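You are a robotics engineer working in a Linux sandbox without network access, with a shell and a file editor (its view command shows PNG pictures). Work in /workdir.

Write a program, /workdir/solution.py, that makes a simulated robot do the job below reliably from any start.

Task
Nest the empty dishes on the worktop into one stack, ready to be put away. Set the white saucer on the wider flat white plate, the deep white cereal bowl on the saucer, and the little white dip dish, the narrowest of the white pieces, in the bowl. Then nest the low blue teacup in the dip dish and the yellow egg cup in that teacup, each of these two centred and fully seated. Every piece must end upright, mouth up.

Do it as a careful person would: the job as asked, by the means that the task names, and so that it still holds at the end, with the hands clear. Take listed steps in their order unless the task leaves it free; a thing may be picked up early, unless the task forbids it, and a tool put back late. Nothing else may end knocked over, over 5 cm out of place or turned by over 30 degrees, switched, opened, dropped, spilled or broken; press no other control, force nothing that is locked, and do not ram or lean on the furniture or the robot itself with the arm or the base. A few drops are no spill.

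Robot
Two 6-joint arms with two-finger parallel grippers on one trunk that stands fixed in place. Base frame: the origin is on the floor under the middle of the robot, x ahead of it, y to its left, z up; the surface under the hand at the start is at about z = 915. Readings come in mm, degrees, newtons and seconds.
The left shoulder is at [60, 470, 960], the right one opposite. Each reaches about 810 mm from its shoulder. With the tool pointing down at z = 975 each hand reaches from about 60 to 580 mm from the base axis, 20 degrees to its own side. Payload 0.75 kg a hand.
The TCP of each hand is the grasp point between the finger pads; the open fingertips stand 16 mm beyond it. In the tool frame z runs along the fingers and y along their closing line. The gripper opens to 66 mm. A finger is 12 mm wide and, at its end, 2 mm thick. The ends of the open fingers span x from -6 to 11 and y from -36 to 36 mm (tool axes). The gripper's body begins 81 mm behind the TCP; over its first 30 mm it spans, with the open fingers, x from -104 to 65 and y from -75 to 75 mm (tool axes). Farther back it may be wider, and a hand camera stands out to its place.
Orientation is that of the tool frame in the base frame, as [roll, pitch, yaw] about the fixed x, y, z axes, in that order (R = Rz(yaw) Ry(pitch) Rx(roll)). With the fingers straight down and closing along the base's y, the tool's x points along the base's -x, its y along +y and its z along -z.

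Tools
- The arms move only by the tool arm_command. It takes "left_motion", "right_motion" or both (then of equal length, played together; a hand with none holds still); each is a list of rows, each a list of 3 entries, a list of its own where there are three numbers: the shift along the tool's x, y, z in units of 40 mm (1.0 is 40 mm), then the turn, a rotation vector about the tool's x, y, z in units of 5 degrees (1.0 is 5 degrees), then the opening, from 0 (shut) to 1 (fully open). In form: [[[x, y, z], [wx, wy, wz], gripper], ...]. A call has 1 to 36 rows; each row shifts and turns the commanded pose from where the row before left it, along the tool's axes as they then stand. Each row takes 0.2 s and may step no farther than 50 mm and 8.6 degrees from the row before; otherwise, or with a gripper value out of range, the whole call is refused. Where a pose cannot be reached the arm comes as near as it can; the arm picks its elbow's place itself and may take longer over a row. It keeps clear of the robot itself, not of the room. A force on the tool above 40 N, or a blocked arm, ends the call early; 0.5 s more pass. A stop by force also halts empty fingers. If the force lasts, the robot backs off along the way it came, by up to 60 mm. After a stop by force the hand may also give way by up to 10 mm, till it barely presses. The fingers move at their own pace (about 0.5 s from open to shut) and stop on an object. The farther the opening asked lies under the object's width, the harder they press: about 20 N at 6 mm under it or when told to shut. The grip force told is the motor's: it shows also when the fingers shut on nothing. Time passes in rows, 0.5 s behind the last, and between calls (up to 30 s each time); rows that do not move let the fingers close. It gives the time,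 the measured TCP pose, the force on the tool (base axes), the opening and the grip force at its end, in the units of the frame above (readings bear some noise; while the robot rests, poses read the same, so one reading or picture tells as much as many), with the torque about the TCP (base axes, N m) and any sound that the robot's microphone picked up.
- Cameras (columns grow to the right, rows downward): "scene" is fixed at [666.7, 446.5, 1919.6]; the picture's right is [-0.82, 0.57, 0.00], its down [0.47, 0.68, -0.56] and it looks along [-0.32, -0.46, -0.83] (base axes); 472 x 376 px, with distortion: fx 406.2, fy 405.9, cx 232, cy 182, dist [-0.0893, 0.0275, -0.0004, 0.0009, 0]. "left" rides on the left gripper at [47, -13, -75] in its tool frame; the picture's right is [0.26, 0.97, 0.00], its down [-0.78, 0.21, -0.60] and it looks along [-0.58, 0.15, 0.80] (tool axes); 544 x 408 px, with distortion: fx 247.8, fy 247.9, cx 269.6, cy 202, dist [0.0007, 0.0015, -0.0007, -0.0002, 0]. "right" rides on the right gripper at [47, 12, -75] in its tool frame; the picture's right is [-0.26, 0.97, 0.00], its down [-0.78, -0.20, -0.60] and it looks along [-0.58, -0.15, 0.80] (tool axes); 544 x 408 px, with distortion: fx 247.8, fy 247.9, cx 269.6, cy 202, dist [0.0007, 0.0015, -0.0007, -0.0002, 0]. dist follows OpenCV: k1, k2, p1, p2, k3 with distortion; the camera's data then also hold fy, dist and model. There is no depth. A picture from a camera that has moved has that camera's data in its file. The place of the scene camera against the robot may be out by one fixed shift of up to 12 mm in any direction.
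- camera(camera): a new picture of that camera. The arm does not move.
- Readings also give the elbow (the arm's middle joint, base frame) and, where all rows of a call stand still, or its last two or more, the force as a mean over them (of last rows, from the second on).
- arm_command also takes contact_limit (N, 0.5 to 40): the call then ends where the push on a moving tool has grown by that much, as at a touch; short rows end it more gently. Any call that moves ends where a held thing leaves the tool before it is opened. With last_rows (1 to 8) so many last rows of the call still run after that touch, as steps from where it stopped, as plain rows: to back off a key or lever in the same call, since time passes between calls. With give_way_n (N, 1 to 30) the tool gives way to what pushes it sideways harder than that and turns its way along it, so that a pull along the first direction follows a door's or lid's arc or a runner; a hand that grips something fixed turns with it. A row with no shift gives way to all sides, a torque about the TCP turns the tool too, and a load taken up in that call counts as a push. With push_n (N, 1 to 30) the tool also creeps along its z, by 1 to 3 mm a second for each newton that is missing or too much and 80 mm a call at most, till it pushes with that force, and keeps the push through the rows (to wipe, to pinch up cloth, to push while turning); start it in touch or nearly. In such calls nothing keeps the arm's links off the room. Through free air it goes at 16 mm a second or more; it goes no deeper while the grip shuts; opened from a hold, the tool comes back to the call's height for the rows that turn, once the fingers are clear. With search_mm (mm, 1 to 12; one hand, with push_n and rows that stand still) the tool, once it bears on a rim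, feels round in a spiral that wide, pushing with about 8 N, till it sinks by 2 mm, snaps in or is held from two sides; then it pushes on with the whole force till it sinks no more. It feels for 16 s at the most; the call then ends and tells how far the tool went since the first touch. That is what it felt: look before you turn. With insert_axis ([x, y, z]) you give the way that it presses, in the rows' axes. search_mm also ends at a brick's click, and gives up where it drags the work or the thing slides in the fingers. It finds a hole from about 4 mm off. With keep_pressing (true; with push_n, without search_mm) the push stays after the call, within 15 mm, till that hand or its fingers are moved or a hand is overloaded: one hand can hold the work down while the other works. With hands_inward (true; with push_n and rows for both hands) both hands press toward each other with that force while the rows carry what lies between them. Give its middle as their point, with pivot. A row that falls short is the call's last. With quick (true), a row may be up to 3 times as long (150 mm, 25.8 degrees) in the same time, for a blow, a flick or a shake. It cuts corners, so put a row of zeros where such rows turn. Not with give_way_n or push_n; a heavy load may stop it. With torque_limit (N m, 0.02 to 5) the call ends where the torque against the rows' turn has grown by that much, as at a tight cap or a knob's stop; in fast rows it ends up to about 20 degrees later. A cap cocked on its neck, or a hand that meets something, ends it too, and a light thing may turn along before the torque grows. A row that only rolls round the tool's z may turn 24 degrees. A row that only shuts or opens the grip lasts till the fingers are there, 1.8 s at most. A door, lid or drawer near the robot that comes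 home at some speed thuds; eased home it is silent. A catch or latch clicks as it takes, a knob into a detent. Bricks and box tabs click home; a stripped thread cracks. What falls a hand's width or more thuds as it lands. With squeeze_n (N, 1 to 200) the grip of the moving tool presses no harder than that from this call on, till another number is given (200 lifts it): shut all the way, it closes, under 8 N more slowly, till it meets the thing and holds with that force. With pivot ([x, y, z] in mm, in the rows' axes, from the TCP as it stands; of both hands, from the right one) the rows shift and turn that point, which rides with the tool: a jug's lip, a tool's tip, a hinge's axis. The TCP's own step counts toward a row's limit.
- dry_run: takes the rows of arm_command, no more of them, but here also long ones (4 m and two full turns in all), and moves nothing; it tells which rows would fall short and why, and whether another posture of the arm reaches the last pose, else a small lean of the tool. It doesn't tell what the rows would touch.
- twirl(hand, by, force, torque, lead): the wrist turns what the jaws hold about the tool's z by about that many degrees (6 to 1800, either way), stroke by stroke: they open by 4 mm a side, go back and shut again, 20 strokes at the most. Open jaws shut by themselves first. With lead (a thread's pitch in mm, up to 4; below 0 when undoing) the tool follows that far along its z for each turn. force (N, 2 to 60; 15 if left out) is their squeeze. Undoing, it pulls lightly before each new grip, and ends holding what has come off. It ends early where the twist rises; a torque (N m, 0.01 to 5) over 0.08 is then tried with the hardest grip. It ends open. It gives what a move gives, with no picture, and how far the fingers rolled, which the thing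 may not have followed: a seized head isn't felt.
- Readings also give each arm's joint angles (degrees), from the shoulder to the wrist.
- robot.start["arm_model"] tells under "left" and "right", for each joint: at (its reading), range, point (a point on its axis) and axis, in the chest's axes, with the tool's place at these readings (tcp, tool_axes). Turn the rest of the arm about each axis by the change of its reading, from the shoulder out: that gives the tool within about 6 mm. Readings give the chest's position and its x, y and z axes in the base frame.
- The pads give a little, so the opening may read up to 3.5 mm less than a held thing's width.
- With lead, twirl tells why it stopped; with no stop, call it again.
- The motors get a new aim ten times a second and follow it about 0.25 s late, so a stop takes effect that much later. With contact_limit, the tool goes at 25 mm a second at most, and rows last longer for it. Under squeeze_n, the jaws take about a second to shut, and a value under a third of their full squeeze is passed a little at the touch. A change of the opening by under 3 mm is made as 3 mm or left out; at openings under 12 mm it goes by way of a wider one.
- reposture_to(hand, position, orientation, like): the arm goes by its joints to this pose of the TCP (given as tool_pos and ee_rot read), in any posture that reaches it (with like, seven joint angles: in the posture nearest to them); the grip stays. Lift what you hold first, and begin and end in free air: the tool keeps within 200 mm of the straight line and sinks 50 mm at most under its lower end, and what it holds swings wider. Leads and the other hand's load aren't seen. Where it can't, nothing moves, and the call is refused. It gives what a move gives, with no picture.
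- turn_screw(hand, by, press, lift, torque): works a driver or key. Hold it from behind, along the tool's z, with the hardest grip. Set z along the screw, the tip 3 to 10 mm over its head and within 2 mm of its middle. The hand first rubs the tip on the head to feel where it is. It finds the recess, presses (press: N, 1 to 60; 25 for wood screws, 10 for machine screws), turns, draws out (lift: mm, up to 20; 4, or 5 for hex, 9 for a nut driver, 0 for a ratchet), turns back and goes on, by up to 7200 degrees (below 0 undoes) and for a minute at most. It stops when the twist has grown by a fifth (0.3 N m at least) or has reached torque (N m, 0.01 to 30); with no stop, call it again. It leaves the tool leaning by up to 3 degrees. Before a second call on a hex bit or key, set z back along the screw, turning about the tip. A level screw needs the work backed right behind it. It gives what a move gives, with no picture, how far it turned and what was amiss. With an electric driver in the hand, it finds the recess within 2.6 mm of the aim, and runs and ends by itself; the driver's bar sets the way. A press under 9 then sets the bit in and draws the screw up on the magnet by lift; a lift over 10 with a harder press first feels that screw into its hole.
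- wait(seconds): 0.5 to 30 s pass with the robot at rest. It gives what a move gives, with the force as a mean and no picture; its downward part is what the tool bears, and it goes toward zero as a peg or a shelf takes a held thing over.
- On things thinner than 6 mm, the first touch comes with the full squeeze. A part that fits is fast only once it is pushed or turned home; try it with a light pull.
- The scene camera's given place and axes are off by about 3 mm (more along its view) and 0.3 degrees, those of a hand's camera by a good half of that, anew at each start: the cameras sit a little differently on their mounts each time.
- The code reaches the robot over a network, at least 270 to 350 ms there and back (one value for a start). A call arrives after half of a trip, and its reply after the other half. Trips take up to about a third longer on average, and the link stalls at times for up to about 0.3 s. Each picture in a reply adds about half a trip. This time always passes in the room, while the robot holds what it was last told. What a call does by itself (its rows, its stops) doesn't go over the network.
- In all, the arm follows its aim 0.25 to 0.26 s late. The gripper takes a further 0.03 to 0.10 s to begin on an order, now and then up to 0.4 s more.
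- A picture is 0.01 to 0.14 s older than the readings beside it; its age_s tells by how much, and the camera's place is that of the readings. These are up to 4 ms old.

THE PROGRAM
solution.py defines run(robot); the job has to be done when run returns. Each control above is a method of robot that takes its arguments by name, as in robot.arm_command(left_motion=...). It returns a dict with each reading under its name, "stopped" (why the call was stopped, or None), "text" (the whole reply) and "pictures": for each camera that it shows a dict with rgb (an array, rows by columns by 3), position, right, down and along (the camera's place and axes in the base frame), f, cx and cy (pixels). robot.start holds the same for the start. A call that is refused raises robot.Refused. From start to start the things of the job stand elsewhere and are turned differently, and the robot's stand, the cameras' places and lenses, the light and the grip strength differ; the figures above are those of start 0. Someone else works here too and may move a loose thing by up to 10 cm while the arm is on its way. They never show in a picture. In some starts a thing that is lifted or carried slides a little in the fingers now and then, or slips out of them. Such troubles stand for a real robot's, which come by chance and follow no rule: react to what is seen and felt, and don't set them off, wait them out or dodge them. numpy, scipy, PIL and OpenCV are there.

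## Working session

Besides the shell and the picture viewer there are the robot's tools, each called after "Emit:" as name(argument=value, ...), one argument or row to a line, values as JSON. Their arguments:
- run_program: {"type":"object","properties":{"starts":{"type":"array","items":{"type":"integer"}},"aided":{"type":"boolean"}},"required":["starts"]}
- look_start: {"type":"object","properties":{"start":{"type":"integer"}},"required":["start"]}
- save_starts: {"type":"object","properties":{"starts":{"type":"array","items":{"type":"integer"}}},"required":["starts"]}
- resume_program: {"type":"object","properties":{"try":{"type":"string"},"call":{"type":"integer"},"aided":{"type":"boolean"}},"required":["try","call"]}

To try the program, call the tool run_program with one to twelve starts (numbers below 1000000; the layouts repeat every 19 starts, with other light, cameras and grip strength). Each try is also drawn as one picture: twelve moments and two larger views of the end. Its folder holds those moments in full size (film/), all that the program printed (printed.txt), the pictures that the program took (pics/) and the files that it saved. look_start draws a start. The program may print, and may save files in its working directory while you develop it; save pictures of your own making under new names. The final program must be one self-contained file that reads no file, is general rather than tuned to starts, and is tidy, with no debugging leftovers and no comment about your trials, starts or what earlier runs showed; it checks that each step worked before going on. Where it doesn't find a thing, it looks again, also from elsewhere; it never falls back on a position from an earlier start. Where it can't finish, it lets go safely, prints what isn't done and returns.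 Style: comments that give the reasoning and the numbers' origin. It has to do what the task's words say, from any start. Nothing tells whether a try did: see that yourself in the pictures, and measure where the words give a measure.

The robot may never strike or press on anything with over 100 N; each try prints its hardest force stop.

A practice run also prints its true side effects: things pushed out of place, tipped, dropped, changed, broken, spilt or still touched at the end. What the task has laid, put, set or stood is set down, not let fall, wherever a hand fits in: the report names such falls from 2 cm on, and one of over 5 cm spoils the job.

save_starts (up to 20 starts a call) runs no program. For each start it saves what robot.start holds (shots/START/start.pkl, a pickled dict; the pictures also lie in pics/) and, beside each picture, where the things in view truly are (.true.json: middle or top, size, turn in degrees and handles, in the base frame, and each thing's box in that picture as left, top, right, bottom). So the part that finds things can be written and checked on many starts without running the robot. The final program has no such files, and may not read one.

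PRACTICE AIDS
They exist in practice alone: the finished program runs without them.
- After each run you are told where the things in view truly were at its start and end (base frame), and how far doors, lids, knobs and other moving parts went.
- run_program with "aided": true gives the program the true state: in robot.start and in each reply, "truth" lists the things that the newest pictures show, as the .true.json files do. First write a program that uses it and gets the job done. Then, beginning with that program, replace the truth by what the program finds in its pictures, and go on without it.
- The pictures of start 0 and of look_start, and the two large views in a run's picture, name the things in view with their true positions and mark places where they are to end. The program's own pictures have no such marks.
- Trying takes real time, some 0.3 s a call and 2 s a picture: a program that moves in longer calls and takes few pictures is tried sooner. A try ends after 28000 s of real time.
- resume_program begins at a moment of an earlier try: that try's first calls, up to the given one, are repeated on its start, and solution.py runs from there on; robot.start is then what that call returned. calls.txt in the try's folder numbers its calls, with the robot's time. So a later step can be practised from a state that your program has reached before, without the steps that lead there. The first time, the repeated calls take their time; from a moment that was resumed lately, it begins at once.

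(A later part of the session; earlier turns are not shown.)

```bash
cd /workdir; cat src/d_plan.py
```

```text
# ---------------------------------------------------------------- planning

HEADROOM = 30              # kept on every way: the joints sag by up to 1 cm, and the readings err by as much
STANDOFF = 45              # the fingers come and go from this far out, which is clear of every rim
OVERVIEW = 110             # from this far back the hand's camera has the whole of a dish between the fingers
CLUTTER_TOP = TABLE + 285  # over the tallest things at the back, kettle and bottles
MIDDLE, HALF_DEPTH, HALF_WIDTH = np.array([520, 80, TABLE]), 340, 780  # the part of the top within reach
BEARINGS = np.arange(0, 360, 10)


def lack(room, wanted):
    """The cost of having less room than is wanted."""
    return (np.maximum(wanted - room, 0) / 12) ** 2


def height(spheres):
    return (spheres[..., 2] - spheres[..., 3]).min(-1) - TABLE


@dataclass(frozen=True)
class Hold:
    """A way for an arm to hold a dish; being round, the dish offers it at any bearing of its rim."""
    arm: Arm
    shape: Shape
    pitch: float
    side: int

    def on(self, dish, bearing, standoff=0):
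        """The tool's pose on the dish, or this far out along the fingers' way."""
        grip = self.shape.grip
        outward, _, along_wall = about(Y_AXIS, grip.lean).T
        y, z = self.side * outward, -along_wall
        R = np.c_[np.cross(y, z), y, z] @ about(Y_AXIS, self.pitch)
        # Pitched fingers turn about the TCP, which keeps what touches the wall evenly about the bearing.
        place = [grip.tips[0], 0, grip.tips[1]] + along_wall * (R @ TIPS @ z)
        place += about(Y_AXIS, grip.slope) @ UP * standoff
        return dish.pose @ frame(about(UP, bearing), np.zeros(3)) @ frame(R, place)

    def facing(self, dish, bearing, distance):
        """The pose on the dish, drawn back along the fingers so that the camera has it in view."""
        return self.on(dish, bearing) @ frame(np.eye(3), [10, 0, -distance])

    @property
    def load(self):
        """The dish as it is expected to hang, in the tool frame."""
        dish = Dish(self.shape, np.zeros(3))
        pose = self.on(dish, 0)
        return dish.moved(inv(pose) @ turned_about(apply(pose, TIPS), Y_AXIS * -self.shape.grip.sag))


@dataclass(frozen=True)
class Move:
    """The plan for carrying a dish: where its foot passes, at which bearing it is held there, and where it ends."""
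    cost: float
    hold: Hold
    origin: np.ndarray
    feet: np.ndarray
    bearings: np.ndarray
    spot: np.ndarray  # on the bare worktop; None for the stack

    @property
    def postures(self):
        poses = shifted(self.hold.on(Dish(self.hold.shape, np.zeros(3)), self.bearings), self.feet)
        return self.hold.arm.joints(self.hold.arm.eased(poses))


class Worktop:
    """What is known to stand where, and the room that this leaves."""

    def __init__(self, arms):
        self.arms = arms
        self.loose = {}           # the dishes that are not yet part of the stack, by shape
        self.stack = []           # plate first
        self.places = []          # each dish that a hand has seen, wherever it stood
        self.handle = 0           # the bearing of the teacup's handle
        self.failed = Counter()   # how often each hold has gone wrong

    @property
    def next(self):
        return ORDER[len(self.stack)] if len(self.stack) < len(ORDER) else None

    def aside(self, shape):
        """The teacup's handle comes to lie on the dip dish's rim, which leans the cup 5 mm away from it."""
        return about(UP, self.handle) @ X_AXIS * (-5 if shape.handle else 0)

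    @property
    def seat(self):
        """Where the next dish's foot is to stand."""
        return self.stack[-1].foot * FLAT + self.aside(self.next) / 2 + UP * (TABLE + sum(d.shape.floor for d in self.stack))

    def seated(self, doubt):
        """The stack with each dish standing upright on the floor of the last, under where its middle was seen."""
        levels = TABLE + np.cumsum([0] + [d.shape.floor for d in self.stack])
        return [Dish(d.shape, d.middle * FLAT + UP * z, doubt=ON_TABLE if d.shape is PLATE else doubt)
                for d, z in zip(self.stack, levels)]

    def fault(self, dish, under):
        """How badly a dish sits in another, as a share of what is allowed: off centre, too high or tilted.

        The allowances are what a seated dish may show, with 3 mm and 3 degrees for the measurement.
        """
        x, y, z = dish.middle - under.middle - self.aside(dish.shape)
        high = z - (dish.shape.height - under.shape.height) / 2 - under.shape.floor
        return max(np.hypot(x, y) / dish.shape.leeway, high / 6, dish.tilt / 9)

    def on_stack(self, dish):
        return (dish.foot[2] > TABLE + 3
                and length((dish.foot - self.stack[0].foot)[:2]) < PLATE.radius + dish.shape.wall[0][0])

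    def group(self, shape, doubt=None):
        """The dish as last seen on the worktop; or else the stack and what lies loose in it, all with this doubt."""
        if shape is not PLATE and not self.on_stack(self.loose[shape]):
            return [Dish(shape, self.loose[shape].foot * FLAT + UP * TABLE)]
        inside = list(filter(self.on_stack, self.loose.values()))
        if doubt is None:
            return [*self.seated(NUDGED), *inside]
        return [*self.seated(doubt), *(replace(dish, doubt=doubt) for dish in inside)]

    def whereabouts(self, shape):
        """The groups to look for, likeliest first: a dish that was held may have dropped into the stack, or off it."""
        groups = [self.group(shape)]
        if shape is self.next and self.loose[shape].spread > 2:
            groups.append([*self.seated(NUDGED), Dish(shape, self.seat, doubt=FALLEN)])
        if groups[0][0].shape is not shape:
            groups.append([Dish(shape, self.loose[shape].foot * FLAT + UP * TABLE)])
        return groups

    def record(self, group):
        """Note where a group of dishes has been seen."""
        if group[0].shape is PLATE:
            stack = group[:1]
            for under, before, dish in zip(self.stack, self.stack[1:], group[1:]):
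                # A dish that is all but hidden is taken to have gone with the one under it.
                stack.append(dish if dish.plain else before.stepped(stack[-1].middle - under.middle))
            self.stack, group = stack, group[len(stack):]
        self.loose.update({dish.shape: dish for dish in group})

    def has_room_for(self, group):
        """Whether that is on the top, and no other dish is known to stand there, which would then be what was seen."""
        dish = group[0]
        others = [d for d in (*self.stack[:1], *self.loose.values()) if d.shape is not dish.shape and d.spread < 1]
        return (abs(dish.foot - MIDDLE)[:2] < [HALF_DEPTH, HALF_WIDTH]).all() and all(
            length((other.foot - dish.foot)[:2]) > 0.6 * (other.shape.radius + dish.shape.radius) for other in others)

    def cylinders(self, ignored):
        """Tops and radii of upright cylinders round the dishes and the arms' bases."""
        cylinders = [(d.top, d.shape.extent) for d in (*self.stack, *self.loose.values()) if d.shape not in ignored]
        return [np.array(c) for c in zip(*cylinders, *((arm.shoulder + UP * 30, 80) for arm in self.arms))]

    def gap(self, spheres, ignored=()):
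        tops, radii = self.cylinders(ignored)
        out, over = length(spheres[..., None, :2] - tops[:, :2]) - radii, spheres[..., None, 2] - tops[:, 2]
        distance = np.where((out > 0) & (over > 0), np.hypot(out, over), np.maximum(out, over))
        return (distance - spheres[..., 3:]).min((-1, -2))

    def overhang(self, spheres):
        """How far the spheres reach back among the tub, rack and other things that are not modelled.

        Sure to be free is only the front of the top and a wedge that opens from each dish toward the robot.
        """
        x, y, z, radius = np.moveaxis(spheres, -1, 0)
        free = np.full(x.shape, 380.0)
        for dish in self.places:
            aside = np.maximum(abs(y - dish.foot[1]) - max(dish.shape.radius, 45), 0)
            free = np.maximum(free, dish.foot[0] + max(dish.shape.radius + 12, 55) - 1.5 * aside)
        return np.where(z - radius < CLUTTER_TOP, x + radius - free, -100).max(-1)

    def trouble(self, arm, poses, opening=FULL_OPENING, ignored=(), lean=0):
        """The cost of poses: strain, and being near dishes, the clutter or, with the gripper's body, the worktop."""
        postures = arm.joints(arm.eased(poses, lean))
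        cost = strain(postures)
        spheres = arm.spheres(postures[cost < np.inf], opening)
        cost[cost < np.inf] += (lack(self.gap(spheres, ignored), HEADROOM) + lack(-self.overhang(spheres), 10)
                                + 2 * lack(height(spheres[:, 2 * len(FINGER):]), HEADROOM))
        return cost

    def route(self, hold, dish, spot):
        """The easiest move with this hold, or None.

        The dish goes level, low and straight, and is turned about its own axis on the way as the joints
        need it: the cheapest chain of bearings is found by dynamic programming.
        """
        arm, shape, opening = hold.arm, hold.shape, hold.shape.grip.approach
        goal, origin = Dish(shape, self.seat if spot is None else spot), Dish(shape, np.zeros(3))
        ends = []
        for end in (dish, goal):
            ignored = [shape] + [d.shape for d in self.stack if self.on_stack(end)]
            on, off = (self.trouble(arm, hold.on(end, BEARINGS, standoff), opening, ignored, lean)
                       for standoff, lean in ((0, 0), (STANDOFF, 6)))
            # Short reaches sag least, and a wrist near its middle is ready for the next turn.
            postures = arm.joints(hold.on(end, BEARINGS))
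            ends.append(np.maximum(on, off)
                        + (length(arm.chain(postures)[1] - arm.shoulder) / 700) ** 4 + (postures[:, 5] / 200) ** 2)
            if ends[-1].min() == np.inf:
                return None
        ends[0] += np.minimum(self.trouble(arm, hold.facing(dish, BEARINGS, OVERVIEW), ignored=[shape]), 20) / 2
        if shape.handle:  # the fingers keep away from it
            ends[0][abs(wrap(BEARINGS - self.handle)) < 50] = np.inf
        feet = np.linspace(dish.foot, goal.foot, 13)
        tops, radii = self.cylinders([shape])
        ramps = tops[:, 2] - np.maximum(length(feet[:, None, :2] - tops[:, :2]) - radii - shape.extent - HEADROOM, 0)
        feet[:, 2] = np.maximum(ramps.max(1), TABLE) + HEADROOM - hold.load.moved(hold.on(origin, 0)).lowest
        table = self.trouble(arm, shifted(hold.on(origin, BEARINGS), feet[:, None]), 0, [shape], lean=15)
        table[1:-1] *= 0.1
        cost, choices = ends[0] + table[0] / 2, []
        for row in table[1:]:
            options = np.array([np.roll(cost, step) + 0.025 * step ** 2 for step in range(-2, 3)])
            choices.append(options.argmin(0) - 2)
            cost = options.min(0) + row
        cost += ends[1]
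        chain = [cost.argmin()]
        for steps in reversed(choices):
            chain.insert(0, (chain[0] - steps[chain[0]]) % len(BEARINGS))
        # The camera is off the fingers' plane, and sees more of a leaning wall from its inner side.
        extra = (hold.pitch / 36) ** 2 + (hold.side * arm.mount[1, 3] > 0) * shape.grip.lean / 30 + 1.5 * self.failed[hold]
        return Move(cost.min() + extra, hold, dish.foot, feet, BEARINGS[chain], spot) if cost.min() < np.inf else None

    def plan(self, dish, spot=None):
        """The easiest move that takes the dish to the stack or a spot, or None."""
        most = dish.shape.grip.pitch[spot is not None and not self.on_stack(dish)]
        pitches = {0, most, -most, *range(12, most, 12), *range(-12, -most, -12)}
        moves = [self.route(Hold(arm, dish.shape, pitch, side), dish, spot)
                 for arm, pitch, side in product(self.arms, pitches, (1, -1))]
        return min(filter(None, moves), key=lambda move: move.cost, default=None)

    def relay(self, dish, view):
        """The move to a bare spot from which the dish is easy to bring to the stack, or None."""
        def stretch(*ends):
            # An arm works best about 450 mm from its shoulder.
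            return min(sum(((length(end - arm.shoulder) - 450) / 200) ** 4 for end in ends) for arm in self.arms)

        spots = MIDDLE + grid(220, 600, 25)
        skins = Dish(dish.shape, np.zeros(3)).skin() + np.insert(spots, 3, 0, 1)[:, None]
        front = min(d.foot[0] - d.shape.radius for d in self.places)  # the top is sure to reach this far
        margin = dish.shape.radius + 20  # the dish is set down by the readings, which err by up to 15 mm
        free = (view.bare(spots, margin, self.places) & (spots[:, 0] > front + margin)
                & (self.gap(skins, [dish.shape]) > HEADROOM) & (self.overhang(skins) < 0))
        # Distance alone says which spots are worth planning for.
        spots = sorted(spots[free], key=lambda spot: stretch(dish.foot, spot) + stretch(spot, self.seat))
        pairs = filter(all, ((self.plan(dish, spot), self.plan(Dish(dish.shape, spot))) for spot in spots))
        return min(islice(pairs, 12), key=lambda pair: pair[0].cost + pair[1].cost, default=[None])[0]

    def vantage(self, arm, dishes, distance, earlier=()):
        """Cost and posture for looking at dishes from about this far, and from another side than the earlier eyes."""
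        other, = (a for a in self.arms if a is not arm)
        obstacle = other.spheres(other.posture if other.load else other.rest, other.opening)
        target = np.mean([d.top for d in dishes[-2:]], axis=0)
        yaw, slope, roll, stretch = np.array(list(product(range(-90, 91, 15), range(25, 66, 10), range(0, 360, 30),
                                                          (1, 1.25, 1.55, 1.9)))).T
        sight = about(UP, heading(target - arm.shoulder) + yaw) @ about(Y_AXIS, 90 + slope) @ about(UP, roll)
        eyes = target - (distance * stretch)[:, None] * sight[:, :, 2]
        # The gap between the open fingers lies 5 degrees over the middle of the picture.
        poses = frame(sight @ about(X_AXIS, -5), eyes) @ inv(arm.mount)
        postures = arm.joints(poses)
        # A flat view shows little of a dish, and a far one shows it small.
        cost = strain(postures) + lack(slope, 50) + 4 * (stretch - 1) + (length(postures - arm.rest) / 130) ** 2
        for eye in earlier:
            cost += lack(np.degrees(np.arccos(np.clip(sight[:, :, 2] @ unit(target - eye), -1, 1))), 40)
        best = np.argsort(cost)[:min(np.isfinite(cost).sum(), 250)]
        cost, eyes, postures, spheres = cost[best], eyes[best], postures[best], arm.spheres(postures[best])
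        cost += (lack(self.gap(spheres), HEADROOM) + lack(-self.overhang(spheres), 10) + lack(height(spheres), 90)
                 + lack(apart(spheres, obstacle), 80))
        # The other hand should hide little of the rim, there and lower down.
        rims = np.vstack([circle(dishes[-1].shape.radius, 0, 12) + top for top in (dishes[-1].top, target)])
        lines, centres = unit(rims - eyes[:, None]), obstacle[:, :3] - eyes[:, None]
        misses = length(np.cross(lines[:, :, None], centres[:, None])) - obstacle[:, 3]
        cost += 6 * (misses.min(2) < 5).mean(1)
        for i in np.argsort(cost):
            way = subdivided([arm.posture, postures[i], arm.rest], 4)
            if not other.load or apart(arm.spheres(way), obstacle).min() > 45:
                return cost[i], postures[i]
        return np.inf, None

    def clear_way(self, arm, postures):
        """The way through these postures, drawn back from the clutter and raised over the dishes as far as needed."""
        def body(way):
            return arm.spheres(way, arm.opening, arm.load)

        def ramped(needs):
            # Each need holds for 2 cm to either side and then eases off at 45 degrees.
            return (needs - np.maximum(abs(marks[:, None] - marks) - 20, 0)).max(1).clip(0)

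        way = subdivided([arm.posture, *postures], 2.5 if arm.load else 3.5)
        marks = np.r_[0, np.cumsum(length(np.diff(body(way)[..., :3], axis=0)).mean(1))]
        pulls = np.minimum(ramped(self.overhang(body(way))), 1.5 * np.minimum(marks, marks[-1] - marks))
        way = arm.nudged(way, np.outer(-pulls, X_AXIS))
        rises = np.arange(0, 151, 6)
        spheres = body(arm.nudged(way[:, None], np.outer(rises, UP)))
        clear = np.minimum(np.minimum(self.gap(spheres), height(spheres)), HEADROOM - 4)
        way = arm.nudged(way, np.outer(ramped(rises[clear.argmax(1)]), UP))
        return [*way, postures[-1]]
```

```bash
cd /workdir; cat src/e_job.py; cat dev/block_dev.py; cat dev/build.sh dev/brief.sh
```

```text
# ---------------------------------------------------------------- the job

# How far a hand's camera may be from where it is thought to be, against the dishes that it sees.
AFTER_TRAVEL = doubt_of(30, 6, 2.5)
AFTER_STEP = doubt_of(3, 2.5, 1)
UNMOVED = doubt_of(0.5, 0.3, 0.1)
MOST_STEPS, MOST_SETBACKS, MOST_PLACINGS = 60, 10, 4  # a job without mishaps takes about 20 steps


def moved_to(dishes, spot):
    return [d.stepped((spot - dishes[0].foot) * FLAT) for d in dishes]


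class Job:
    def __init__(self, robot):
        self.robot = robot
        self.arms = [Arm(robot, side) for side in ("left", "right")]
        self.top = Worktop(self.arms)
        self.move = None           # the move in progress
        self.unsure = []           # the shapes that have to be looked at before anything more is carried
        self.placings = Counter()  # how often each shape has been set on the stack

    # ------------------------------------------------------------ moving

    def travel(self, arm, postures):
        """Take a hand and its load through these postures; an idle arm gets out of the way first."""
        self.park(other for other in self.arms if other is not arm)
        arm.follow(self.top.clear_way(arm, postures))

    def park(self, arms):
        for arm in arms:
            if not arm.load and abs(arm.posture - arm.rest).max() > 8:
                arm.follow(self.top.clear_way(arm, [arm.rest]))

    # ------------------------------------------------------------ finding

    def look(self, arm, dishes, halves, earlier=(), doubt=AFTER_TRAVEL, scale=1.0, least=0.7):
        """Find dishes that stand together in a new hand picture, searching ever wider; None if they are not in it."""
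        view = arm.picture(doubt, scale)
        for half in halves:
            found = locate(view, dishes, half)
            if earlier:
                found = Sighting([*earlier, *found.views], found.dishes).fitted(4)
            if found.sure(least) and self.top.has_room_for(found.as_from(view)):
                return found.shifted(arm.learn(found))
        return None

    def examine(self, dishes, arms, distance, earlier=(), halves=(40, 140), tries=1, least=0.7):
        """Go and look at dishes where they are thought to be, with the handiest of these arms."""
        tried = [view.eye for view in earlier]
        for _ in range(tries):
            _, posture, arm = min(((*self.top.vantage(a, dishes, distance, tried), a) for a in arms), key=lambda v: v[0])
            if posture is None:
                break
            self.travel(arm, [posture])
            found = self.look(arm, dishes, halves, earlier, least=least)
            if found:
                return found
            tried.append(arm.eye)
            distance *= 1.15
        return None

    def second_side(self, found, arms, distance):
        """Add a picture of a dish in or over the stack: one alone cannot well tell too high from too near."""
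        self.top.record(found.dishes[:-1])
        dishes = [*self.top.seated(IN_STACK), replace(found.dishes[-1], doubt=ASKEW)]
        return self.examine(dishes, arms, distance, found.views, (25,), tries=2, least=0.65)

    def scene(self):
        self.park(self.arms)
        return View(self.robot.camera(camera="scene")["pictures"]["scene"])

    def guesses(self, view, dishes):
        """Where on the whole top the scene camera may show these dishes, likeliest first."""
        dishes = moved_to(dishes, MIDDLE)
        fits = [Sighting([view.shifted(-shift)], dishes).fitted(3)
                for shift in view.search(dishes, HALF_DEPTH, HALF_WIDTH, count=6)]
        fits.sort(key=lambda fit: -sum(d.match * np.sqrt(d.seen) for d in fit.dishes))
        return list(filter(self.top.has_room_for, (fit.as_from(view) for fit in fits)))

    def survey(self):
        """Guess where all the dishes are, to have each looked at before anything is carried among them."""
        view = self.scene()
        # The cups go first: their colour makes them sure, and the dip dish has the teacup's rim.
        for shape in (TEACUP, EGG_CUP, PLATE, BOWL, SAUCER, DIP_DISH):
            dishes = [Dish(shape, MIDDLE)]
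            self.top.record([*self.guesses(view, dishes), dishes][0])
        self.unsure = sorted(ORDER, key=lambda shape: -self.top.group(shape)[0].foot[1])

    def glance(self):
        """Check by the scene camera that nobody has shifted a dish, and follow any that has been."""
        view = self.scene()
        for shape in (PLATE, *self.top.loose):
            group = self.top.group(shape, IN_STACK)
            if group[0].shape is shape:
                here = locate(view, group, 30)
                if here.dishes[0].seen > 0.5 and here.rating < 0.6:
                    near = locate(view, group, 140)
                    there = near.as_from(view)
                    if near.rating > max(0.7, here.rating + 0.25) and self.top.has_room_for(there):
                        self.top.record(there)
                        if length(there[0].foot - group[0].foot) > 45:  # more than the cameras can disagree by
                            self.unsure.append(shape)
        return view

    def search(self, dishes):
        """Find dishes afresh: by the scene camera's guesses, then by going over the top with the hands."""
        for guess in self.guesses(self.scene(), dishes)[:3]:
            found = self.examine(guess, self.arms, 300)
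            if found:
                return found
        for spot in sorted(MIDDLE + grid(100, 750, 240) - [40, 0, 0], key=lambda spot: spot[1]):
            found = self.examine(moved_to(dishes, spot), self.arms, 400, halves=(260,))
            if found:
                return found
        raise Lost(f"the {dishes[-1].shape.name} is nowhere to be seen")

    def find(self, shape):
        """Look closely for a dish where it may be, failing that everywhere; if it sits well, it joins the stack."""
        top, groups = self.top, self.top.whereabouts(shape)
        found = next(filter(None, (self.examine(group, self.arms, 280, tries=2) for group in groups)), None)
        found = found or self.search(next(group for group in groups if group[0].shape is shape))
        nested = found.dishes[0].shape is not shape
        if nested:
            found = self.second_side(found, self.arms, 230) or found
        top.record(found.dishes)
        top.places.append(found.dishes[0])
        if shape.handle:
            top.handle = found.views[-1].handle_bearing(found.dishes[-1])
        if nested and shape is top.next:
            # Each further try may shift the others, so a dish that has been set down twice gets more leeway.
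            if top.fault(top.loose[shape], top.stack[-1]) < (1 if self.placings[shape] < 2 else 1.5):
                top.stack.append(top.loose.pop(shape))
            else:
                print(f"The {shape.name} does not sit well.")

    # ------------------------------------------------------------ handling

    def pick(self, move):
        """Pinch the dish, guided by the hand's own camera, and lift it."""
        hold, bearing, top = move.hold, move.bearings[0], self.top
        arm, shape = hold.arm, hold.shape
        dish = top.loose[shape]
        self.travel(arm, [arm.joints(hold.facing(dish, bearing, OVERVIEW))])
        found = self.look(arm, top.group(shape, IN_STACK), (25,), least=0.58)
        if found:
            top.record(found.dishes)
            arm.reach(hold.facing(found.dishes[-1], bearing, STANDOFF), within=4, tries=2)
            found = self.look(arm, top.group(shape, IN_STACK), (8,), doubt=AFTER_STEP, scale=0.6, least=0.55)
        if not found:
            raise Setback(f"the {shape.name} is not where it was")
        top.record(found.dishes)
        dish = found.dishes[-1].moved(arm.pose @ arm.mount @ inv(found.views[-1].pose))  # against the hand, just as seen
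        arm.opening = shape.grip.approach
        arm.reach(hold.on(dish, bearing, 34), within=2)
        arm.reach(hold.on(dish, bearing, 8), within=2, tries=1)
        arm.reach(hold.on(dish, bearing), within=1.2, tries=4)
        if arm.reach(hold.on(dish, bearing), within=3, tries=3) > 5:  # a stretched arm sticks and slips by that much
            raise Setback(f"the fingers do not get down on the {shape.name}")
        arm.open_to(0)
        if arm.width < shape.grip.least:
            raise Setback(f"the fingers have missed the {shape.name}")
        arm.load = hold.load
        del top.loose[shape]
        arm.reach(shifted(arm.pose, UP * (move.feet[0, 2] - dish.foot[2])), within=6, tries=2, step=5)

    def poised(self, hold, bearing, seat, height=0):
        """The tool pose that has the load, as it sits in the fingers, this high over its seat."""
        def levelled(pose, part=np.eye(3)):
            return turned_about(apply(pose, TIPS), part @ swing(hold.arm.load.moved(pose).axis, UP)) @ pose

        pose = hold.on(Dish(hold.shape, seat), bearing)
        outward = about(UP, bearing) @ X_AXIS
        # A dish that hangs is levelled only sideways, since the fingers have no room to lean any further.
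        pose = levelled(pose, np.outer(outward, outward)) if hold.shape.grip.sag else levelled(pose)
        # The saucer turns level about the fingertips as it is set down; the others tip down when let go.
        ending = hold.arm.load.moved(levelled(pose) if hold.shape is SAUCER else pose)
        lowest = hold.arm.load.moved(pose).lowest if height else ending.lowest
        return shifted(pose, seat + UP * height - [*ending.foot[:2], lowest])

    def let_go(self, hold, bearing, spot, doubt=ASKEW):
        """Open the fingers and draw them out along the dish's wall, which ends the move."""
        arm, dish = hold.arm, Dish(hold.shape, spot, doubt=doubt)
        arm.load, self.top.loose[hold.shape] = None, dish
        arm.open_to(max(hold.shape.grip.release, arm.opening), 2)
        way_out = (hold.on(dish, bearing, STANDOFF) - hold.on(dish, bearing))[:3, 3]
        arm.reach(shifted(arm.pose, way_out), within=10, tries=2, step=5)
        arm.opening, self.move = FULL_OPENING, None
        self.unsure.append(hold.shape)

    def stand(self, hold, bearing, spot):
        """Set the load down on a spot by the readings alone, 2 mm low so that it does not fall."""
        hold.arm.reach(self.poised(hold, bearing, spot, 10), within=2, tries=3)
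        hold.arm.reach(self.poised(hold, bearing, spot - 2 * UP), within=2, tries=1, step=3)
        self.let_go(hold, bearing, spot)

    def adopt(self, arm, found):
        """Take over the load's tilt as the watching hand saw it; returns by how much the two hands differ."""
        self.top.record(found.dishes[:-1])
        pose, seen = arm.pose, found.dishes[-1]
        load = arm.load.moved(pose)
        load = load.moved(turned_about(apply(pose, TIPS), swing(load.axis, seen.axis)))
        arm.load = load.moved(inv(pose))
        return load.top - seen.top

    def nest(self, hold, bearing):
        """Lower the load into the stack, step by step under the other hand's eye."""
        arm, shape, top = hold.arm, hold.shape, self.top
        watcher, = (other for other in self.arms if other is not arm)

        def first_side():
            load = replace(arm.load.moved(arm.pose), doubt=CARRIED)
            return self.examine([*top.seated(IN_STACK), load], [watcher], 320, halves=(40,), tries=3, least=0.65)

        found = first_side()
        found = found and (self.second_side(found, [watcher], 320) or first_side())
        if not found:
            raise Setback(f"the {shape.name} does not show over the stack")
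        offset, vantage = self.adopt(arm, found), found.views[-1]
        rim = max(d.top[2] for d in top.stack) - top.seat[2]
        for level in sorted({rim + 8, min(rim + 8, 28), 6}, reverse=True):
            for _ in range(3):
                arm.reach(self.poised(hold, bearing, top.seat + offset, level), within=1.2, tries=3, step=6)
                view = watcher.picture(UNMOVED)
                view.pose, view.pivot = vantage.pose, vantage.pivot
                load = arm.load.moved(arm.pose).stepped(-offset)
                # Along the line of sight the readings are trusted more than the picture.
                ray = np.r_[unit(load.top - vantage.eye), 0, 0]
                doubts = [doubt_of(3, 3, 2) - 8.5 * np.outer(ray, ray)] + [CARRIED] * bool(level > rim)  # it may have slid
                fits = (locate(view, [*top.seated(IN_STACK), replace(load, doubt=doubt)], 0) for doubt in doubts)
                # Where the stack or the hand hides the load, the readings serve for the short way that is left.
                offset = next((self.adopt(arm, fit) for fit in fits if fit.sure(0.65)), offset)
                if length((self.poised(hold, bearing, top.seat + offset, level) - arm.pose)[:2, 3]) < 1.8:
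                    break
        arm.reach(self.poised(hold, bearing, top.seat + offset), within=2, tries=1 + (shape is SAUCER), step=3)
        self.placings[shape] += 1
        self.let_go(hold, bearing, top.seat)

    def carry(self, shape):
        """Take a loose dish to the stack, or else to a bare spot on the way there."""
        if self.placings[shape] >= MOST_PLACINGS:
            raise Lost(f"the {shape.name} will not sit")
        top, view = self.top, self.glance()
        if self.unsure:
            return
        move = self.move = top.plan(top.loose[shape]) or top.relay(top.loose[shape], view)
        if not move:
            raise Lost(f"no arm can bring the {shape.name} to the stack")
        self.pick(move)
        self.glance()
        if PLATE in self.unsure:
            raise Setback("the stack has been shifted")
        self.travel(move.hold.arm, move.postures)
        if shape.handle:
            top.handle += move.bearings[-1] - move.bearings[0]
        if move.spot is None:
            self.nest(move.hold, move.bearings[-1])
        else:
            self.stand(move.hold, move.bearings[-1], move.spot)

    def abandon(self, move):
        """End a move that has gone wrong: put the dish back if it is still held, and draw the hand out."""
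        hold, top = move.hold, self.top
        arm = hold.arm
        top.failed[hold] += 1
        reply = self.robot.wait(seconds=0.5)
        for each in self.arms:
            each.read(reply)
            each.command = None  # a stop drops the commanded poses
        foot = (arm.load.moved(arm.pose) if arm.load else top.loose[hold.shape]).foot
        passed = length((move.feet - foot) * FLAT).argmin()
        if arm.holding:
            arm.reach(shifted(arm.pose, UP * max(move.feet[passed, 2] - foot[2], 0)), within=8, tries=2, step=5)
            self.travel(arm, move.postures[passed::-1])
            self.stand(hold, move.bearings[0], move.origin)
            self.unsure.append(PLATE)
        else:
            self.let_go(hold, move.bearings[passed], np.r_[foot[:2], min(foot[2], top.seat[2])], FALLEN)

    def step(self):
        """Do what comes next: clear up a mishap, look at what is in doubt, add a dish.  False when all is done."""
        top = self.top
        if not top.stack:
            self.survey()
        elif self.move:
            self.abandon(self.move)
        elif self.unsure:
            shape = self.unsure[0]
            if shape is PLATE or shape in top.loose:
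                self.find(shape)
            self.unsure = [other for other in self.unsure if other is not shape]
        elif top.next:
            self.carry(top.next)
        else:
            self.park(self.arms)
            return False
        return True

    def work(self):
        setbacks = 0
        for _ in range(MOST_STEPS):
            try:
                if not self.step():
                    return
            except Setback as setback:
                print("Setback:", setback)
                setbacks += 1
                if setbacks == MOST_SETBACKS:
                    break
        raise Lost("too much has gone wrong")

    def give_up(self):
        """Put back what is held and take the hands away, as far as the arms will go."""
        for _ in range(3):
            with suppress(Setback, self.robot.Refused):
                if self.move:
                    self.abandon(self.move)
                self.park(self.arms)
                return


def run(robot):
    job = Job(robot)
    try:
        job.work()
    except (Lost, robot.Refused) as reason:
        job.give_up()
        print(f"Stopped: {reason}.")
    stack = job.top.stack
    missing = [shape.name for shape in ORDER[len(stack):]]
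    askew = [dish.shape.name for under, dish in zip(stack, stack[1:]) if job.top.fault(dish, under) > 1.5]
    print("Not in the stack: " + ", ".join(missing) if missing else "All six dishes are nested.")
    if askew:
        print("Pushed off centre on the way:", ", ".join(askew))


# ======== development only
import pickle,sys,time,traceback
NAME={'plate':'side plate','bowl':'cereal bowl'}
np.set_printoptions(precision=1,suppress=True,linewidth=200)
def true_mid(t,sh):
    c=np.array(t['centre'],float)
    if t['name']=='teacup':
        a=np.radians(t['yaw']); c[:2]-=13*np.array([np.cos(a),np.sin(a)])
    return c
def box_mid(d): return d.middle
class Spy:
    def __init__(s,robot): s.r=robot; s.Refused=robot.Refused; s.start=robot.start; s.truth={}; s.n=0; s.log=[]; s.last=robot.start; s.take(robot.start); s.f=open('trace.txt','w')
    def take(s,rep):
        for t in rep.get('truth',[]) or []: s.truth[t['name']]=t
    def p(s,*a): print(*a,file=s.f,flush=True)
    def __getattr__(s,name):
        def call(**k):
            if s.n>=520: raise RuntimeError('too many calls')
            rep=getattr(s.r,name)(**k); s.n+=1; s.take(rep)
            if 'left_tool_pos' in rep: s.last=rep
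            odd=[l for l in rep.get('text','').split('\n') if not l.startswith(('left_','right_','chest','clock','left joints','right joints','truth')) and 'pics/' not in l and l.strip() and 'stops so far' not in l]
            if odd and name!='camera': s.p('   !!',s.n,' | '.join(odd)[:200],rep.get('left_grip_width'),rep.get('right_grip_width'))
            return rep
        return call
    def t(s,sh): return s.truth.get(NAME.get(sh.name,sh.name))
    def ts(s,sh):
        t=s.t(sh); return f"{true_mid(t,sh)}t{t.get('tilt')}" if t else '?'
def pack(d): return dict(name=d.shape.name,foot=d.foot,axis=d.axis,doubt=d.doubt,match=d.match,seen=d.seen)
def packv(v): return dict(n=v.picture.get('n'),pose=v.pose,pivot=v.pivot,doubt=v.doubt,scale=v.scale)
SPY=[]; PICS={}; JL=[]
def show(found,tag,given=None,half=None):
    R=SPY[0]; view=found.views[-1]; D=found.dishes; d=D[-1]
    im=view.picture['rgb'][:,:,::-1].copy()
    for x in D:
        for u in (view.project(view.edges(x,D,6*view.scale)[0])+.5)/view.scale-.5: cv2.circle(im,tuple(np.rint(u).astype(int).tolist()),1,(0,0,255) if x is d else (0,160,0),-1)
    cv2.imwrite(f'fit{R.n:03d}_{d.shape.name[:3]}.jpg',im)
    R.log.append(dict(n=R.n,tag=tag,views=[packv(v) for v in found.views],found=[pack(x) for x in D],truth=dict(R.truth),half=half,given=given and (packv(given[0]),[pack(x) for x in given[1]])))
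    s=f"  {R.n} {tag} {d.shape.name[:3]} "+' '.join(f'{x.match:.2f}/{x.seen:.1f}' for x in D)+f" t{d.tilt:.1f}"
    if len(D)==1:
        off=(given[0].eye-view.eye)*FLAT if given else 0
        s+=f" est{(box_mid(d)+off)[:2]} true{R.ts(d.shape)}"
    else:
        rel=box_mid(d)-box_mid(D[-2]); s+=f" rel{rel}"
        if R.t(d.shape) and R.t(D[-2].shape): s+=f" err{rel-true_mid(R.t(d.shape),d.shape)+true_mid(R.t(D[-2].shape),D[-2].shape)} T{R.t(d.shape).get('tilt')}"
    R.p(s)
_locate=locate
def locate(view,dishes,half):
    found=_locate(view,dishes,half); f=sys._getframe(1)
    if f.f_code.co_name=='glance':
        d=found.as_from(view)[-1]; R=SPY[0]; view.picture['n']=R.n; PICS[R.n]=view.picture
        R.log.append(dict(n=R.n,tag='glance',views=[packv(v) for v in found.views],found=[pack(x) for x in found.dishes],truth=dict(R.truth),half=half,given=(packv(view),[pack(x) for x in dishes])))
        if half>100 or found.rating<0.6: R.p(f'  {R.n} glance{half} {d.shape.name[:3]} {found.rating:.2f} {d.match:.2f}/{d.seen:.1f} est{d.foot[:2]} true{R.ts(d.shape)}')
        return found
    show(found,f.f_code.co_name[:5].replace('<gene','watch') if f.f_code.co_name!='look' else f.f_back.f_code.co_name[:4],(view,dishes),half); return found
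_fitted=Sighting.fitted
def fitted(self,widest=5):
    found=_fitted(self,widest)
    if len(self.views)>1: show(found,'BOTH')
    return found
Sighting.fitted=fitted
_picture=Arm.picture
def picture(self,*a,**k):
    v=_picture(self,*a,**k); v.picture['n']=SPY[0].n; PICS[SPY[0].n]=v.picture; return v
Arm.picture=picture
def state(job):
    R=SPY[0]; return ' '.join(f'{sh.name[:3]}{R.ts(sh)}' for sh in ORDER[max(len(job.top.stack)-2,0):len(job.top.stack)+1])
JOB=[]
_open=Arm.open_to
def open_to(self,opening,steps=1):
    R=SPY[0]
    if opening: R.p('  ',R.n,'seat w',self.width,state(JOB[0]))
    _open(self,opening,steps); R.p('  ',R.n,'open' if opening else 'shut','w',self.width,state(JOB[0]) if opening else R.ts(JOB[0].move.hold.shape))
Arm.open_to=open_to
_let_go=Job.let_go
def let_go(self,*a): _let_go(self,*a); SPY[0].p('  ',SPY[0].n,'out',state(self))
Job.let_go=let_go
_pick=Job.pick
def pick(self,m):
    SPY[0].p('PLAN',SPY[0].n,m.hold.shape.name,m.hold.arm.side,'pitch',m.hold.pitch,'side',m.hold.side,'bearings',m.bearings[0],m.bearings[-1],'cost %.1f'%m.cost,m.spot,'handle',self.top.handle)
    _pick(self,m); SPY[0].p('  ',SPY[0].n,'lifted w',m.hold.arm.width,SPY[0].ts(m.hold.shape))
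Job.pick=pick
_step=Job.step
def step(self):
    if self.top.stack and not self.unsure and not self.move: SPY[0].p('STACK',' '.join(f'{self.top.fault(d,u):.2f}' for u,d in zip(self.top.stack,self.top.stack[1:])),'|',' '.join(SPY[0].ts(d.shape) for d in self.top.stack))
    return _step(self)
Job.step=step
_follow=Arm.follow
def follow(self,postures):
    q0=self.posture; p0=self.play.copy()
    _follow(self,postures)
    JL.append(dict(n=self.robot.n,side=self.side,cmd=self.command,q=self.joints(self.reading),goal=postures[-1]-self.offsets,q0=q0-self.offsets,play0=p0,play=self.play.copy(),load=self.load.shape.name if self.load else None,rows=len(postures),dp=(self.tool(postures[-1])-self.pose)[:3,3],F=self.robot.last.get(self.side+'_ft_force'),offsets=self.offsets,fn=sys._getframe(1).f_code.co_name))
Arm.follow=follow
_init=Job.__init__
def init(self,robot): _init(self,robot); JOB.append(self)
Job.__init__=init
_run=run
def run(robot):
    R=Spy(robot); SPY.append(R); t0=time.time()
    import builtins
    globals()['print']=lambda *a,**k:(builtins.print(*a,**k), None if 'file' in k else builtins.print('##',R.n,*a,file=R.f,flush=True))
    try: _run(R)
    except Exception as e:
        R.p(traceback.format_exc()[-900:]); builtins.print('ENDED',repr(e))
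    finally:
        R.p('calls',R.n,'real',round(time.time()-t0),'cpu',round(time.process_time()))
        for p in PICS.values(): p['rgb']=cv2.imencode('.png',p['rgb'])[1]
        pickle.dump((R.log,PICS),open('log.pkl','wb')); pickle.dump(JL,open('joints.pkl','wb'))
#!/bin/bash
# build.sh [devblock...]
cd /workdir
cat src/a_model.py src/b_vision.py src/c_arm.py src/d_plan.py src/e_job.py "$@" > solution.py
python3 -m py_compile solution.py && wc -l solution.py
#!/bin/bash
# brief.sh run...   condensed trace
for r in "$@"; do echo "=== $r"; head -400 runs/$r/trace.txt | grep -E "^##|^PLAN| out |stopped|^calls|Error|lifted|BOTH.*T[0-9]+$" | grep -v BOTH | sed -E 's/ +/ /g; s/\. / /g; s/\.\]/]/g; s/bearings/b/; s/ handle.*//; s/ cost / c/' | cut -c1-150; done
```

```bash
cd /workdir; ls runs | tr '\n' ' '; echo; grep -l "slipped\|leaves the tool\|left the" runs/*/trace.txt | tr '\n' ' '; echo; for r in 017_start63 017_start66; do dev/brief.sh $r | head -60; done
```

```text
002_start0 003_start0 004_start0 005_start21 005_start23 005_start26 005_start28 005_start31 005_start34 005_start36 005_start37 006_start0 007_start18 008_start18 009_start0 010_start0 011_start10 011_start13 011_start18 012_start18 013_start10 013_start13 013_start18 014_start10 014_start13 014_start18 015_start10 015_start13 015_start18 016_start38 016_start39 016_start40 016_start41 016_start42 016_start43 016_start44 016_start45 016_start46 016_start47 016_start48 016_start56 017_start60 017_start62 017_start63 017_start64 017_start65 017_start66 017_start68 017_start69 017_start72 017_start73 017_start74 017_start75 
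runs/011_start18/trace.txt runs/016_start41/trace.txt runs/016_start42/trace.txt runs/017_start62/trace.txt runs/017_start63/trace.txt runs/017_start65/trace.txt runs/017_start66/trace.txt runs/017_start68/trace.txt 
=== 017_start63
PLAN 23 saucer right pitch 0 side -1 b 250 280 c2.1 None
 33 lifted w 2.3 [ 340 232 1033]t18
 50 out pla[407 -8 925]t0 sau[409 -7 931]t0
PLAN 58 bowl right pitch 0 side -1 b 240 250 c0.5 None
 67 lifted w 10.9 [ 376 -323 987]t2
 89 out pla[407 -8 925]t0 sau[409 -7 931]t0 bow[409 -7 961]t0
PLAN 98 dip dish right pitch -24 side -1 b 240 290 c1.7 None
 107 lifted w 3.2 [ 545 -317 955]t14
 128 out sau[409 -7 931]t0 bow[409 -7 961]t0 dip[406 -3 950]t0
PLAN 136 teacup left pitch -36 side 1 b 100 60 c1.5 None
 146 lifted w 3.5 [506 277.9 973 ]t4
 166 out bow[409 -7 961]t0 dip[407 -5 950]t0 tea[403.6 -1.2 976 ]t3
PLAN 174 egg cup right pitch -68 side 1 b 110 90 c9.7 [ 420 -220 915]
 185 lifted w 44.5 [685 -80 971]t1
 194 out dip[407 -5 950]t0 tea[403.6 -1.2 976 ]t3 egg[ 412 -215 946]t0
PLAN 198 egg cup right pitch -36 side 1 b 140 140 c1.5 None
 208 lifted w 44.5 [ 412 -216 976]t1
 !! 210 stopped in row 11 (right hand): the held thing left the tool; the commanded pose is now the measured one 66.0 0.0
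## 210 Setback: stopped in row 11 (right hand): the held thing left the tool; the commanded pose is now the measured one
 215 out dip[407 -5 950]t0 tea[403.6 -1.2 976 ]t3 egg[ 364 -660 938]t86
## 252 Stopped: the egg cup is nowhere to be seen.
## 252 Not in the stack: egg cup
calls 252 real 1085 cpu 50
=== 017_start66
PLAN 22 saucer right pitch 0 side 1 b 220 190 c2.5 None
 33 lifted w 2.0 [327 155 970]t20
 56 out pla[ 473 -182 925]t0 sau[ 475 -178 931]t0
PLAN 64 bowl right pitch 0 side -1 b 250 250 c0.3 None
 73 lifted w 9.5 [ 393 -389 979]t2
 87 out pla[ 473 -182 925]t0 sau[ 475 -178 931]t0 bow[ 476 -177 961]t0
PLAN 95 dip dish right pitch -12 side 1 b 150 150 c0.9 None
 104 lifted w 2.5 [ 598 -377 959]t12
 129 out sau[ 475 -178 931]t0 bow[ 476 -177 961]t0 dip[ 481 -181 951]t1
PLAN 137 teacup left pitch -48 side -1 b 220 220 c4.0 [345 -20 915]
 148 lifted w 6.2 [ 567.6 9.5 1019 ]t5
 157 out bow[ 476 -177 961]t0 dip[ 481 -181 951]t1 tea[354.9 -26.5 946 ]t0
PLAN 162 teacup right pitch -12 side -1 b 270 270 c0.8 None
 !! 171 stopped in row 11 (right hand): the held thing left the tool; the commanded pose is now the measured one 66.1 0.0
## 171 Setback: stopped in row 11 (right hand): the held thing left the tool; the commanded pose is now the measured one
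 176 out bow[ 476 -177 961]t0 dip[ 481 -181 951]t1 tea[362.8 -37.5 944 ]t58
## 192 The teacup does not sit well.
PLAN 194 teacup right pitch -12 side 1 b 170 170 c0.9 None
## 196 Setback: the teacup is not where it was
 201 out bow[ 476 -177 961]t0 dip[ 481 -181 951]t1 tea[362.8 -37.5 944 ]t58
## 207 The teacup does not sit well.
PLAN 209 teacup right pitch -24 side -1 b 290 290 c0.8 None
## 211 Setback: the teacup is not where it was
 216 out bow[ 476 -177 961]t0 dip[ 481 -181 951]t1 tea[362.8 -37.5 944 ]t58
## 228 The teacup does not sit well.
PLAN 230 teacup right pitch 0 side -1 b 240 230 c0.9 None
## 232 Setback: the teacup is not where it was
 237 out bow[ 476 -177 961]t0 dip[ 481 -181 951]t1 tea[362.8 -37.5 944 ]t58
## 243 The teacup does not sit well.
PLAN 245 teacup right pitch 12 side -1 b 220 210 c1.0 None
## 247 Setback: the teacup is not where it was
 252 out bow[ 476 -177 961]t0 dip[ 481 -181 951]t1 tea[362.8 -37.5 944 ]t58
## 258 The teacup does not sit well.
PLAN 260 teacup right pitch -24 side 1 b 140 140 c1.1 None
## 262 Setback: the teacup is not where it was
 267 out bow[ 476 -177 961]t0 dip[ 481 -181 951]t1 tea[362.8 -37.5 944 ]t58
## 277 The teacup does not sit well.
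PLAN 279 teacup right pitch 0 side 1 b 190 200 c1.1 None
## 281 Setback: the teacup is not where it was
 286 out bow[ 476 -177 961]t0 dip[ 481 -181 951]t1 tea[362.8 -37.5 944 ]t58
## 292 The teacup does not sit well.
PLAN 294 teacup right pitch 24 side -1 b 210 210 c1.2 None
## 296 Setback: the teacup is not where it was
 301 out bow[ 476 -177 961]t0 dip[ 481 -181 951]t1 tea[362.8 -37.5 944 ]t58
## 307 The teacup does not sit well.
PLAN 309 teacup right pitch 12 side 1 b 220 220 c1.4 None
## 311 Setback: the teacup is not where it was
 316 out bow[ 476 -177 961]t0 dip[ 481 -181 951]t1 tea[362.8 -37.5 944 ]t58
## 328 The teacup does not sit well.
PLAN 330 teacup right pitch -36 side -1 b 280 280 c1.3 None
## 332 Setback: the teacup is not where it was
 337 out bow[ 476 -177 961]t0 dip[ 481 -181 951]t1 tea[362.8 -37.5 944 ]t58
## 338 Stopped: too much has gone wrong.
## 338 Not in the stack: teacup, egg cup
calls 338 real 1884 cpu 120
```

```bash
cd /workdir; ls runs/017_start63 | head -20; cat runs/017_start63/printed.txt | head -30; grep -n "!!" runs/01[2-7]_*/trace.txt | cut -c1-260 | head -60
```

```text
calls.txt
film
film.png
fit009_tea.jpg
fit011_sau.jpg
fit014_pla.jpg
fit017_egg.jpg
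fit019_dip.jpg
fit021_bow.jpg
fit025_sau.jpg
fit027_sau.jpg
fit038_sau.jpg
fit040_sau.jpg
fit043_sau.jpg
fit045_sau.jpg
fit053_sau.jpg
fit056_sau.jpg
fit060_bow.jpg
fit062_bow.jpg
fit071_bow.jpg
Setback: stopped in row 11 (right hand): the held thing left the tool; the commanded pose is now the measured one
Stopped: the egg cup is nowhere to be seen.
Not in the stack: egg cup
runs/014_start10/trace.txt:13:   !! 31 stops so far: 1, the hardest at 40 N | stopped in row 3 (right hand): the force on the tool passed its limit at 40 N (the readings are from after the stop); the commanded pose is now the measured one
runs/014_start18/trace.txt:14:   !! 34 stops so far: 1, the hardest at 40 N | stopped in row 5 (right hand): the force on the tool passed its limit at 40 N (the readings are from after the stop); the commanded pose is now the measured one
runs/016_start41/trace.txt:76:   !! 180 stopped in row 9 (left hand): the held thing left the tool; the commanded pose is now the measured one 18.5 66.1
runs/016_start42/trace.txt:128:   !! 281 stopped in row 18 (right hand): the held thing left the tool; the commanded pose is now the measured one 65.8 0.0
runs/016_start45/trace.txt:107:   !! 243 stops so far: 1, the hardest at 40 N | stopped in row 5 (right hand): the force on the tool passed its limit at 40 N (the readings are from after the stop); the commanded pose is now the measured one 66.1 41.9
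runs/016_start45/trace.txt:109:   !! 244 stops so far: 1, the hardest at 40 N 66.1 41.9
runs/016_start45/trace.txt:110:   !! 245 stops so far: 1, the hardest at 40 N 66.1 41.9
runs/016_start45/trace.txt:111:   !! 246 stops so far: 1, the hardest at 40 N 66.1 41.9
runs/016_start45/trace.txt:112:   !! 247 stops so far: 1, the hardest at 40 N 66.1 41.9
runs/016_start45/trace.txt:113:   !! 248 stops so far: 1, the hardest at 40 N 66.1 41.9
runs/016_start45/trace.txt:114:   !! 249 stops so far: 1, the hardest at 40 N 66.1 41.9
runs/016_start45/trace.txt:115:   !! 250 stops so far: 1, the hardest at 40 N 66.1 41.9
runs/016_start45/trace.txt:117:   !! 251 stops so far: 1, the hardest at 40 N 66.1 41.9
runs/016_start45/trace.txt:118:   !! 252 stops so far: 1, the hardest at 40 N 66.1 56.0
runs/016_start45/trace.txt:120:   !! 253 stops so far: 1, the hardest at 40 N 66.1 56.0
runs/016_start45/trace.txt:122:   !! 254 stops so far: 1, the hardest at 40 N 66.1 66.1
runs/016_start45/trace.txt:124:   !! 256 stops so far: 1, the hardest at 40 N 66.1 66.1
runs/016_start45/trace.txt:127:   !! 258 stops so far: 1, the hardest at 40 N 66.1 66.1
runs/016_start45/trace.txt:130:   !! 260 stops so far: 1, the hardest at 40 N 66.1 66.1
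runs/016_start45/trace.txt:133:   !! 262 stops so far: 1, the hardest at 40 N 66.1 66.1
runs/016_start45/trace.txt:136:   !! 264 stops so far: 1, the hardest at 40 N 66.1 66.1
runs/016_start45/trace.txt:139:   !! 266 stops so far: 1, the hardest at 40 N 66.1 66.1
runs/016_start45/trace.txt:142:   !! 268 stops so far: 1, the hardest at 40 N 66.1 66.1
runs/016_start45/trace.txt:145:   !! 270 stops so far: 1, the hardest at 40 N 66.1 66.1
runs/016_start45/trace.txt:148:   !! 272 stops so far: 1, the hardest at 40 N 66.1 66.1
runs/016_start45/trace.txt:151:   !! 274 stops so far: 1, the hardest at 40 N 66.1 66.1
runs/016_start45/trace.txt:154:   !! 276 stops so far: 1, the hardest at 40 N 66.1 66.1
runs/016_start45/trace.txt:157:   !! 278 stops so far: 1, the hardest at 40 N 66.1 66.1
runs/016_start45/trace.txt:160:   !! 280 stops so far: 1, the hardest at 40 N 66.1 66.1
runs/016_start45/trace.txt:163:   !! 282 stops so far: 1, the hardest at 40 N 66.1 66.1
runs/016_start45/trace.txt:166:   !! 284 stops so far: 1, the hardest at 40 N 66.1 66.1
runs/016_start45/trace.txt:169:   !! 286 stops so far: 1, the hardest at 40 N 66.1 66.1
runs/016_start45/trace.txt:172:   !! 288 stops so far: 1, the hardest at 40 N 66.1 66.1
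runs/016_start45/trace.txt:175:   !! 290 stops so far: 1, the hardest at 40 N 66.1 66.1
runs/016_start45/trace.txt:178:   !! 292 stops so far: 1, the hardest at 40 N 66.1 66.1
runs/016_start45/trace.txt:181:   !! 294 stops so far: 1, the hardest at 40 N 66.1 66.1
runs/016_start45/trace.txt:184:   !! 296 stops so far: 1, the hardest at 40 N 66.1 66.1
runs/016_start45/trace.txt:187:   !! 298 stops so far: 1, the hardest at 40 N 66.1 66.1
runs/016_start45/trace.txt:190:   !! 300 stops so far: 1, the hardest at 40 N 66.1 66.1
runs/016_start45/trace.txt:193:   !! 302 stops so far: 1, the hardest at 40 N 66.1 66.1
runs/016_start45/trace.txt:196:   !! 304 stops so far: 1, the hardest at 40 N 66.1 66.1
runs/016_start45/trace.txt:199:   !! 306 stops so far: 1, the hardest at 40 N 66.1 66.1
runs/016_start45/trace.txt:202:   !! 308 stops so far: 1, the hardest at 40 N 66.1 66.1
runs/016_start45/trace.txt:205:   !! 310 stops so far: 1, the hardest at 40 N 66.1 66.1
runs/016_start45/trace.txt:208:   !! 312 stops so far: 1, the hardest at 40 N 66.1 66.1
runs/016_start45/trace.txt:211:   !! 314 stops so far: 1, the hardest at 40 N 66.1 66.1
runs/016_start45/trace.txt:214:   !! 316 stops so far: 1, the hardest at 40 N 66.1 66.1
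runs/016_start45/trace.txt:217:   !! 318 stops so far: 1, the hardest at 40 N 66.1 66.1
runs/016_start45/trace.txt:220:   !! 320 stops so far: 1, the hardest at 40 N 66.1 66.1
runs/016_start45/trace.txt:223:   !! 322 stops so far: 1, the hardest at 40 N 66.1 66.1
runs/016_start45/trace.txt:226:   !! 324 stops so far: 1, the hardest at 40 N 66.1 66.1
runs/016_start45/trace.txt:228:   !! 326 stops so far: 1, the hardest at 40 N 66.1 66.1
runs/016_start45/trace.txt:230:   !! 328 stops so far: 1, the hardest at 40 N 66.1 66.1
runs/016_start45/trace.txt:233:   !! 330 stops so far: 1, the hardest at 40 N 66.1 66.1
runs/016_start45/trace.txt:235:   !! 331 stops so far: 1, the hardest at 40 N 66.1 66.1
runs/016_start45/trace.txt:236:   !! 332 stops so far: 1, the hardest at 40 N 66.1 66.1
runs/016_start45/trace.txt:238:   !! 333 stops so far: 1, the hardest at 40 N 66.1 66.1
runs/016_start45/trace.txt:240:   !! 334 stops so far: 1, the hardest at 40 N 66.1 66.1
runs/016_start45/trace.txt:242:   !! 336 stops so far: 1, the hardest at 40 N 66.1 66.1
runs/016_start45/trace.txt:245:   !! 338 stops so far: 1, the hardest at 40 N 66.1 66.1
```

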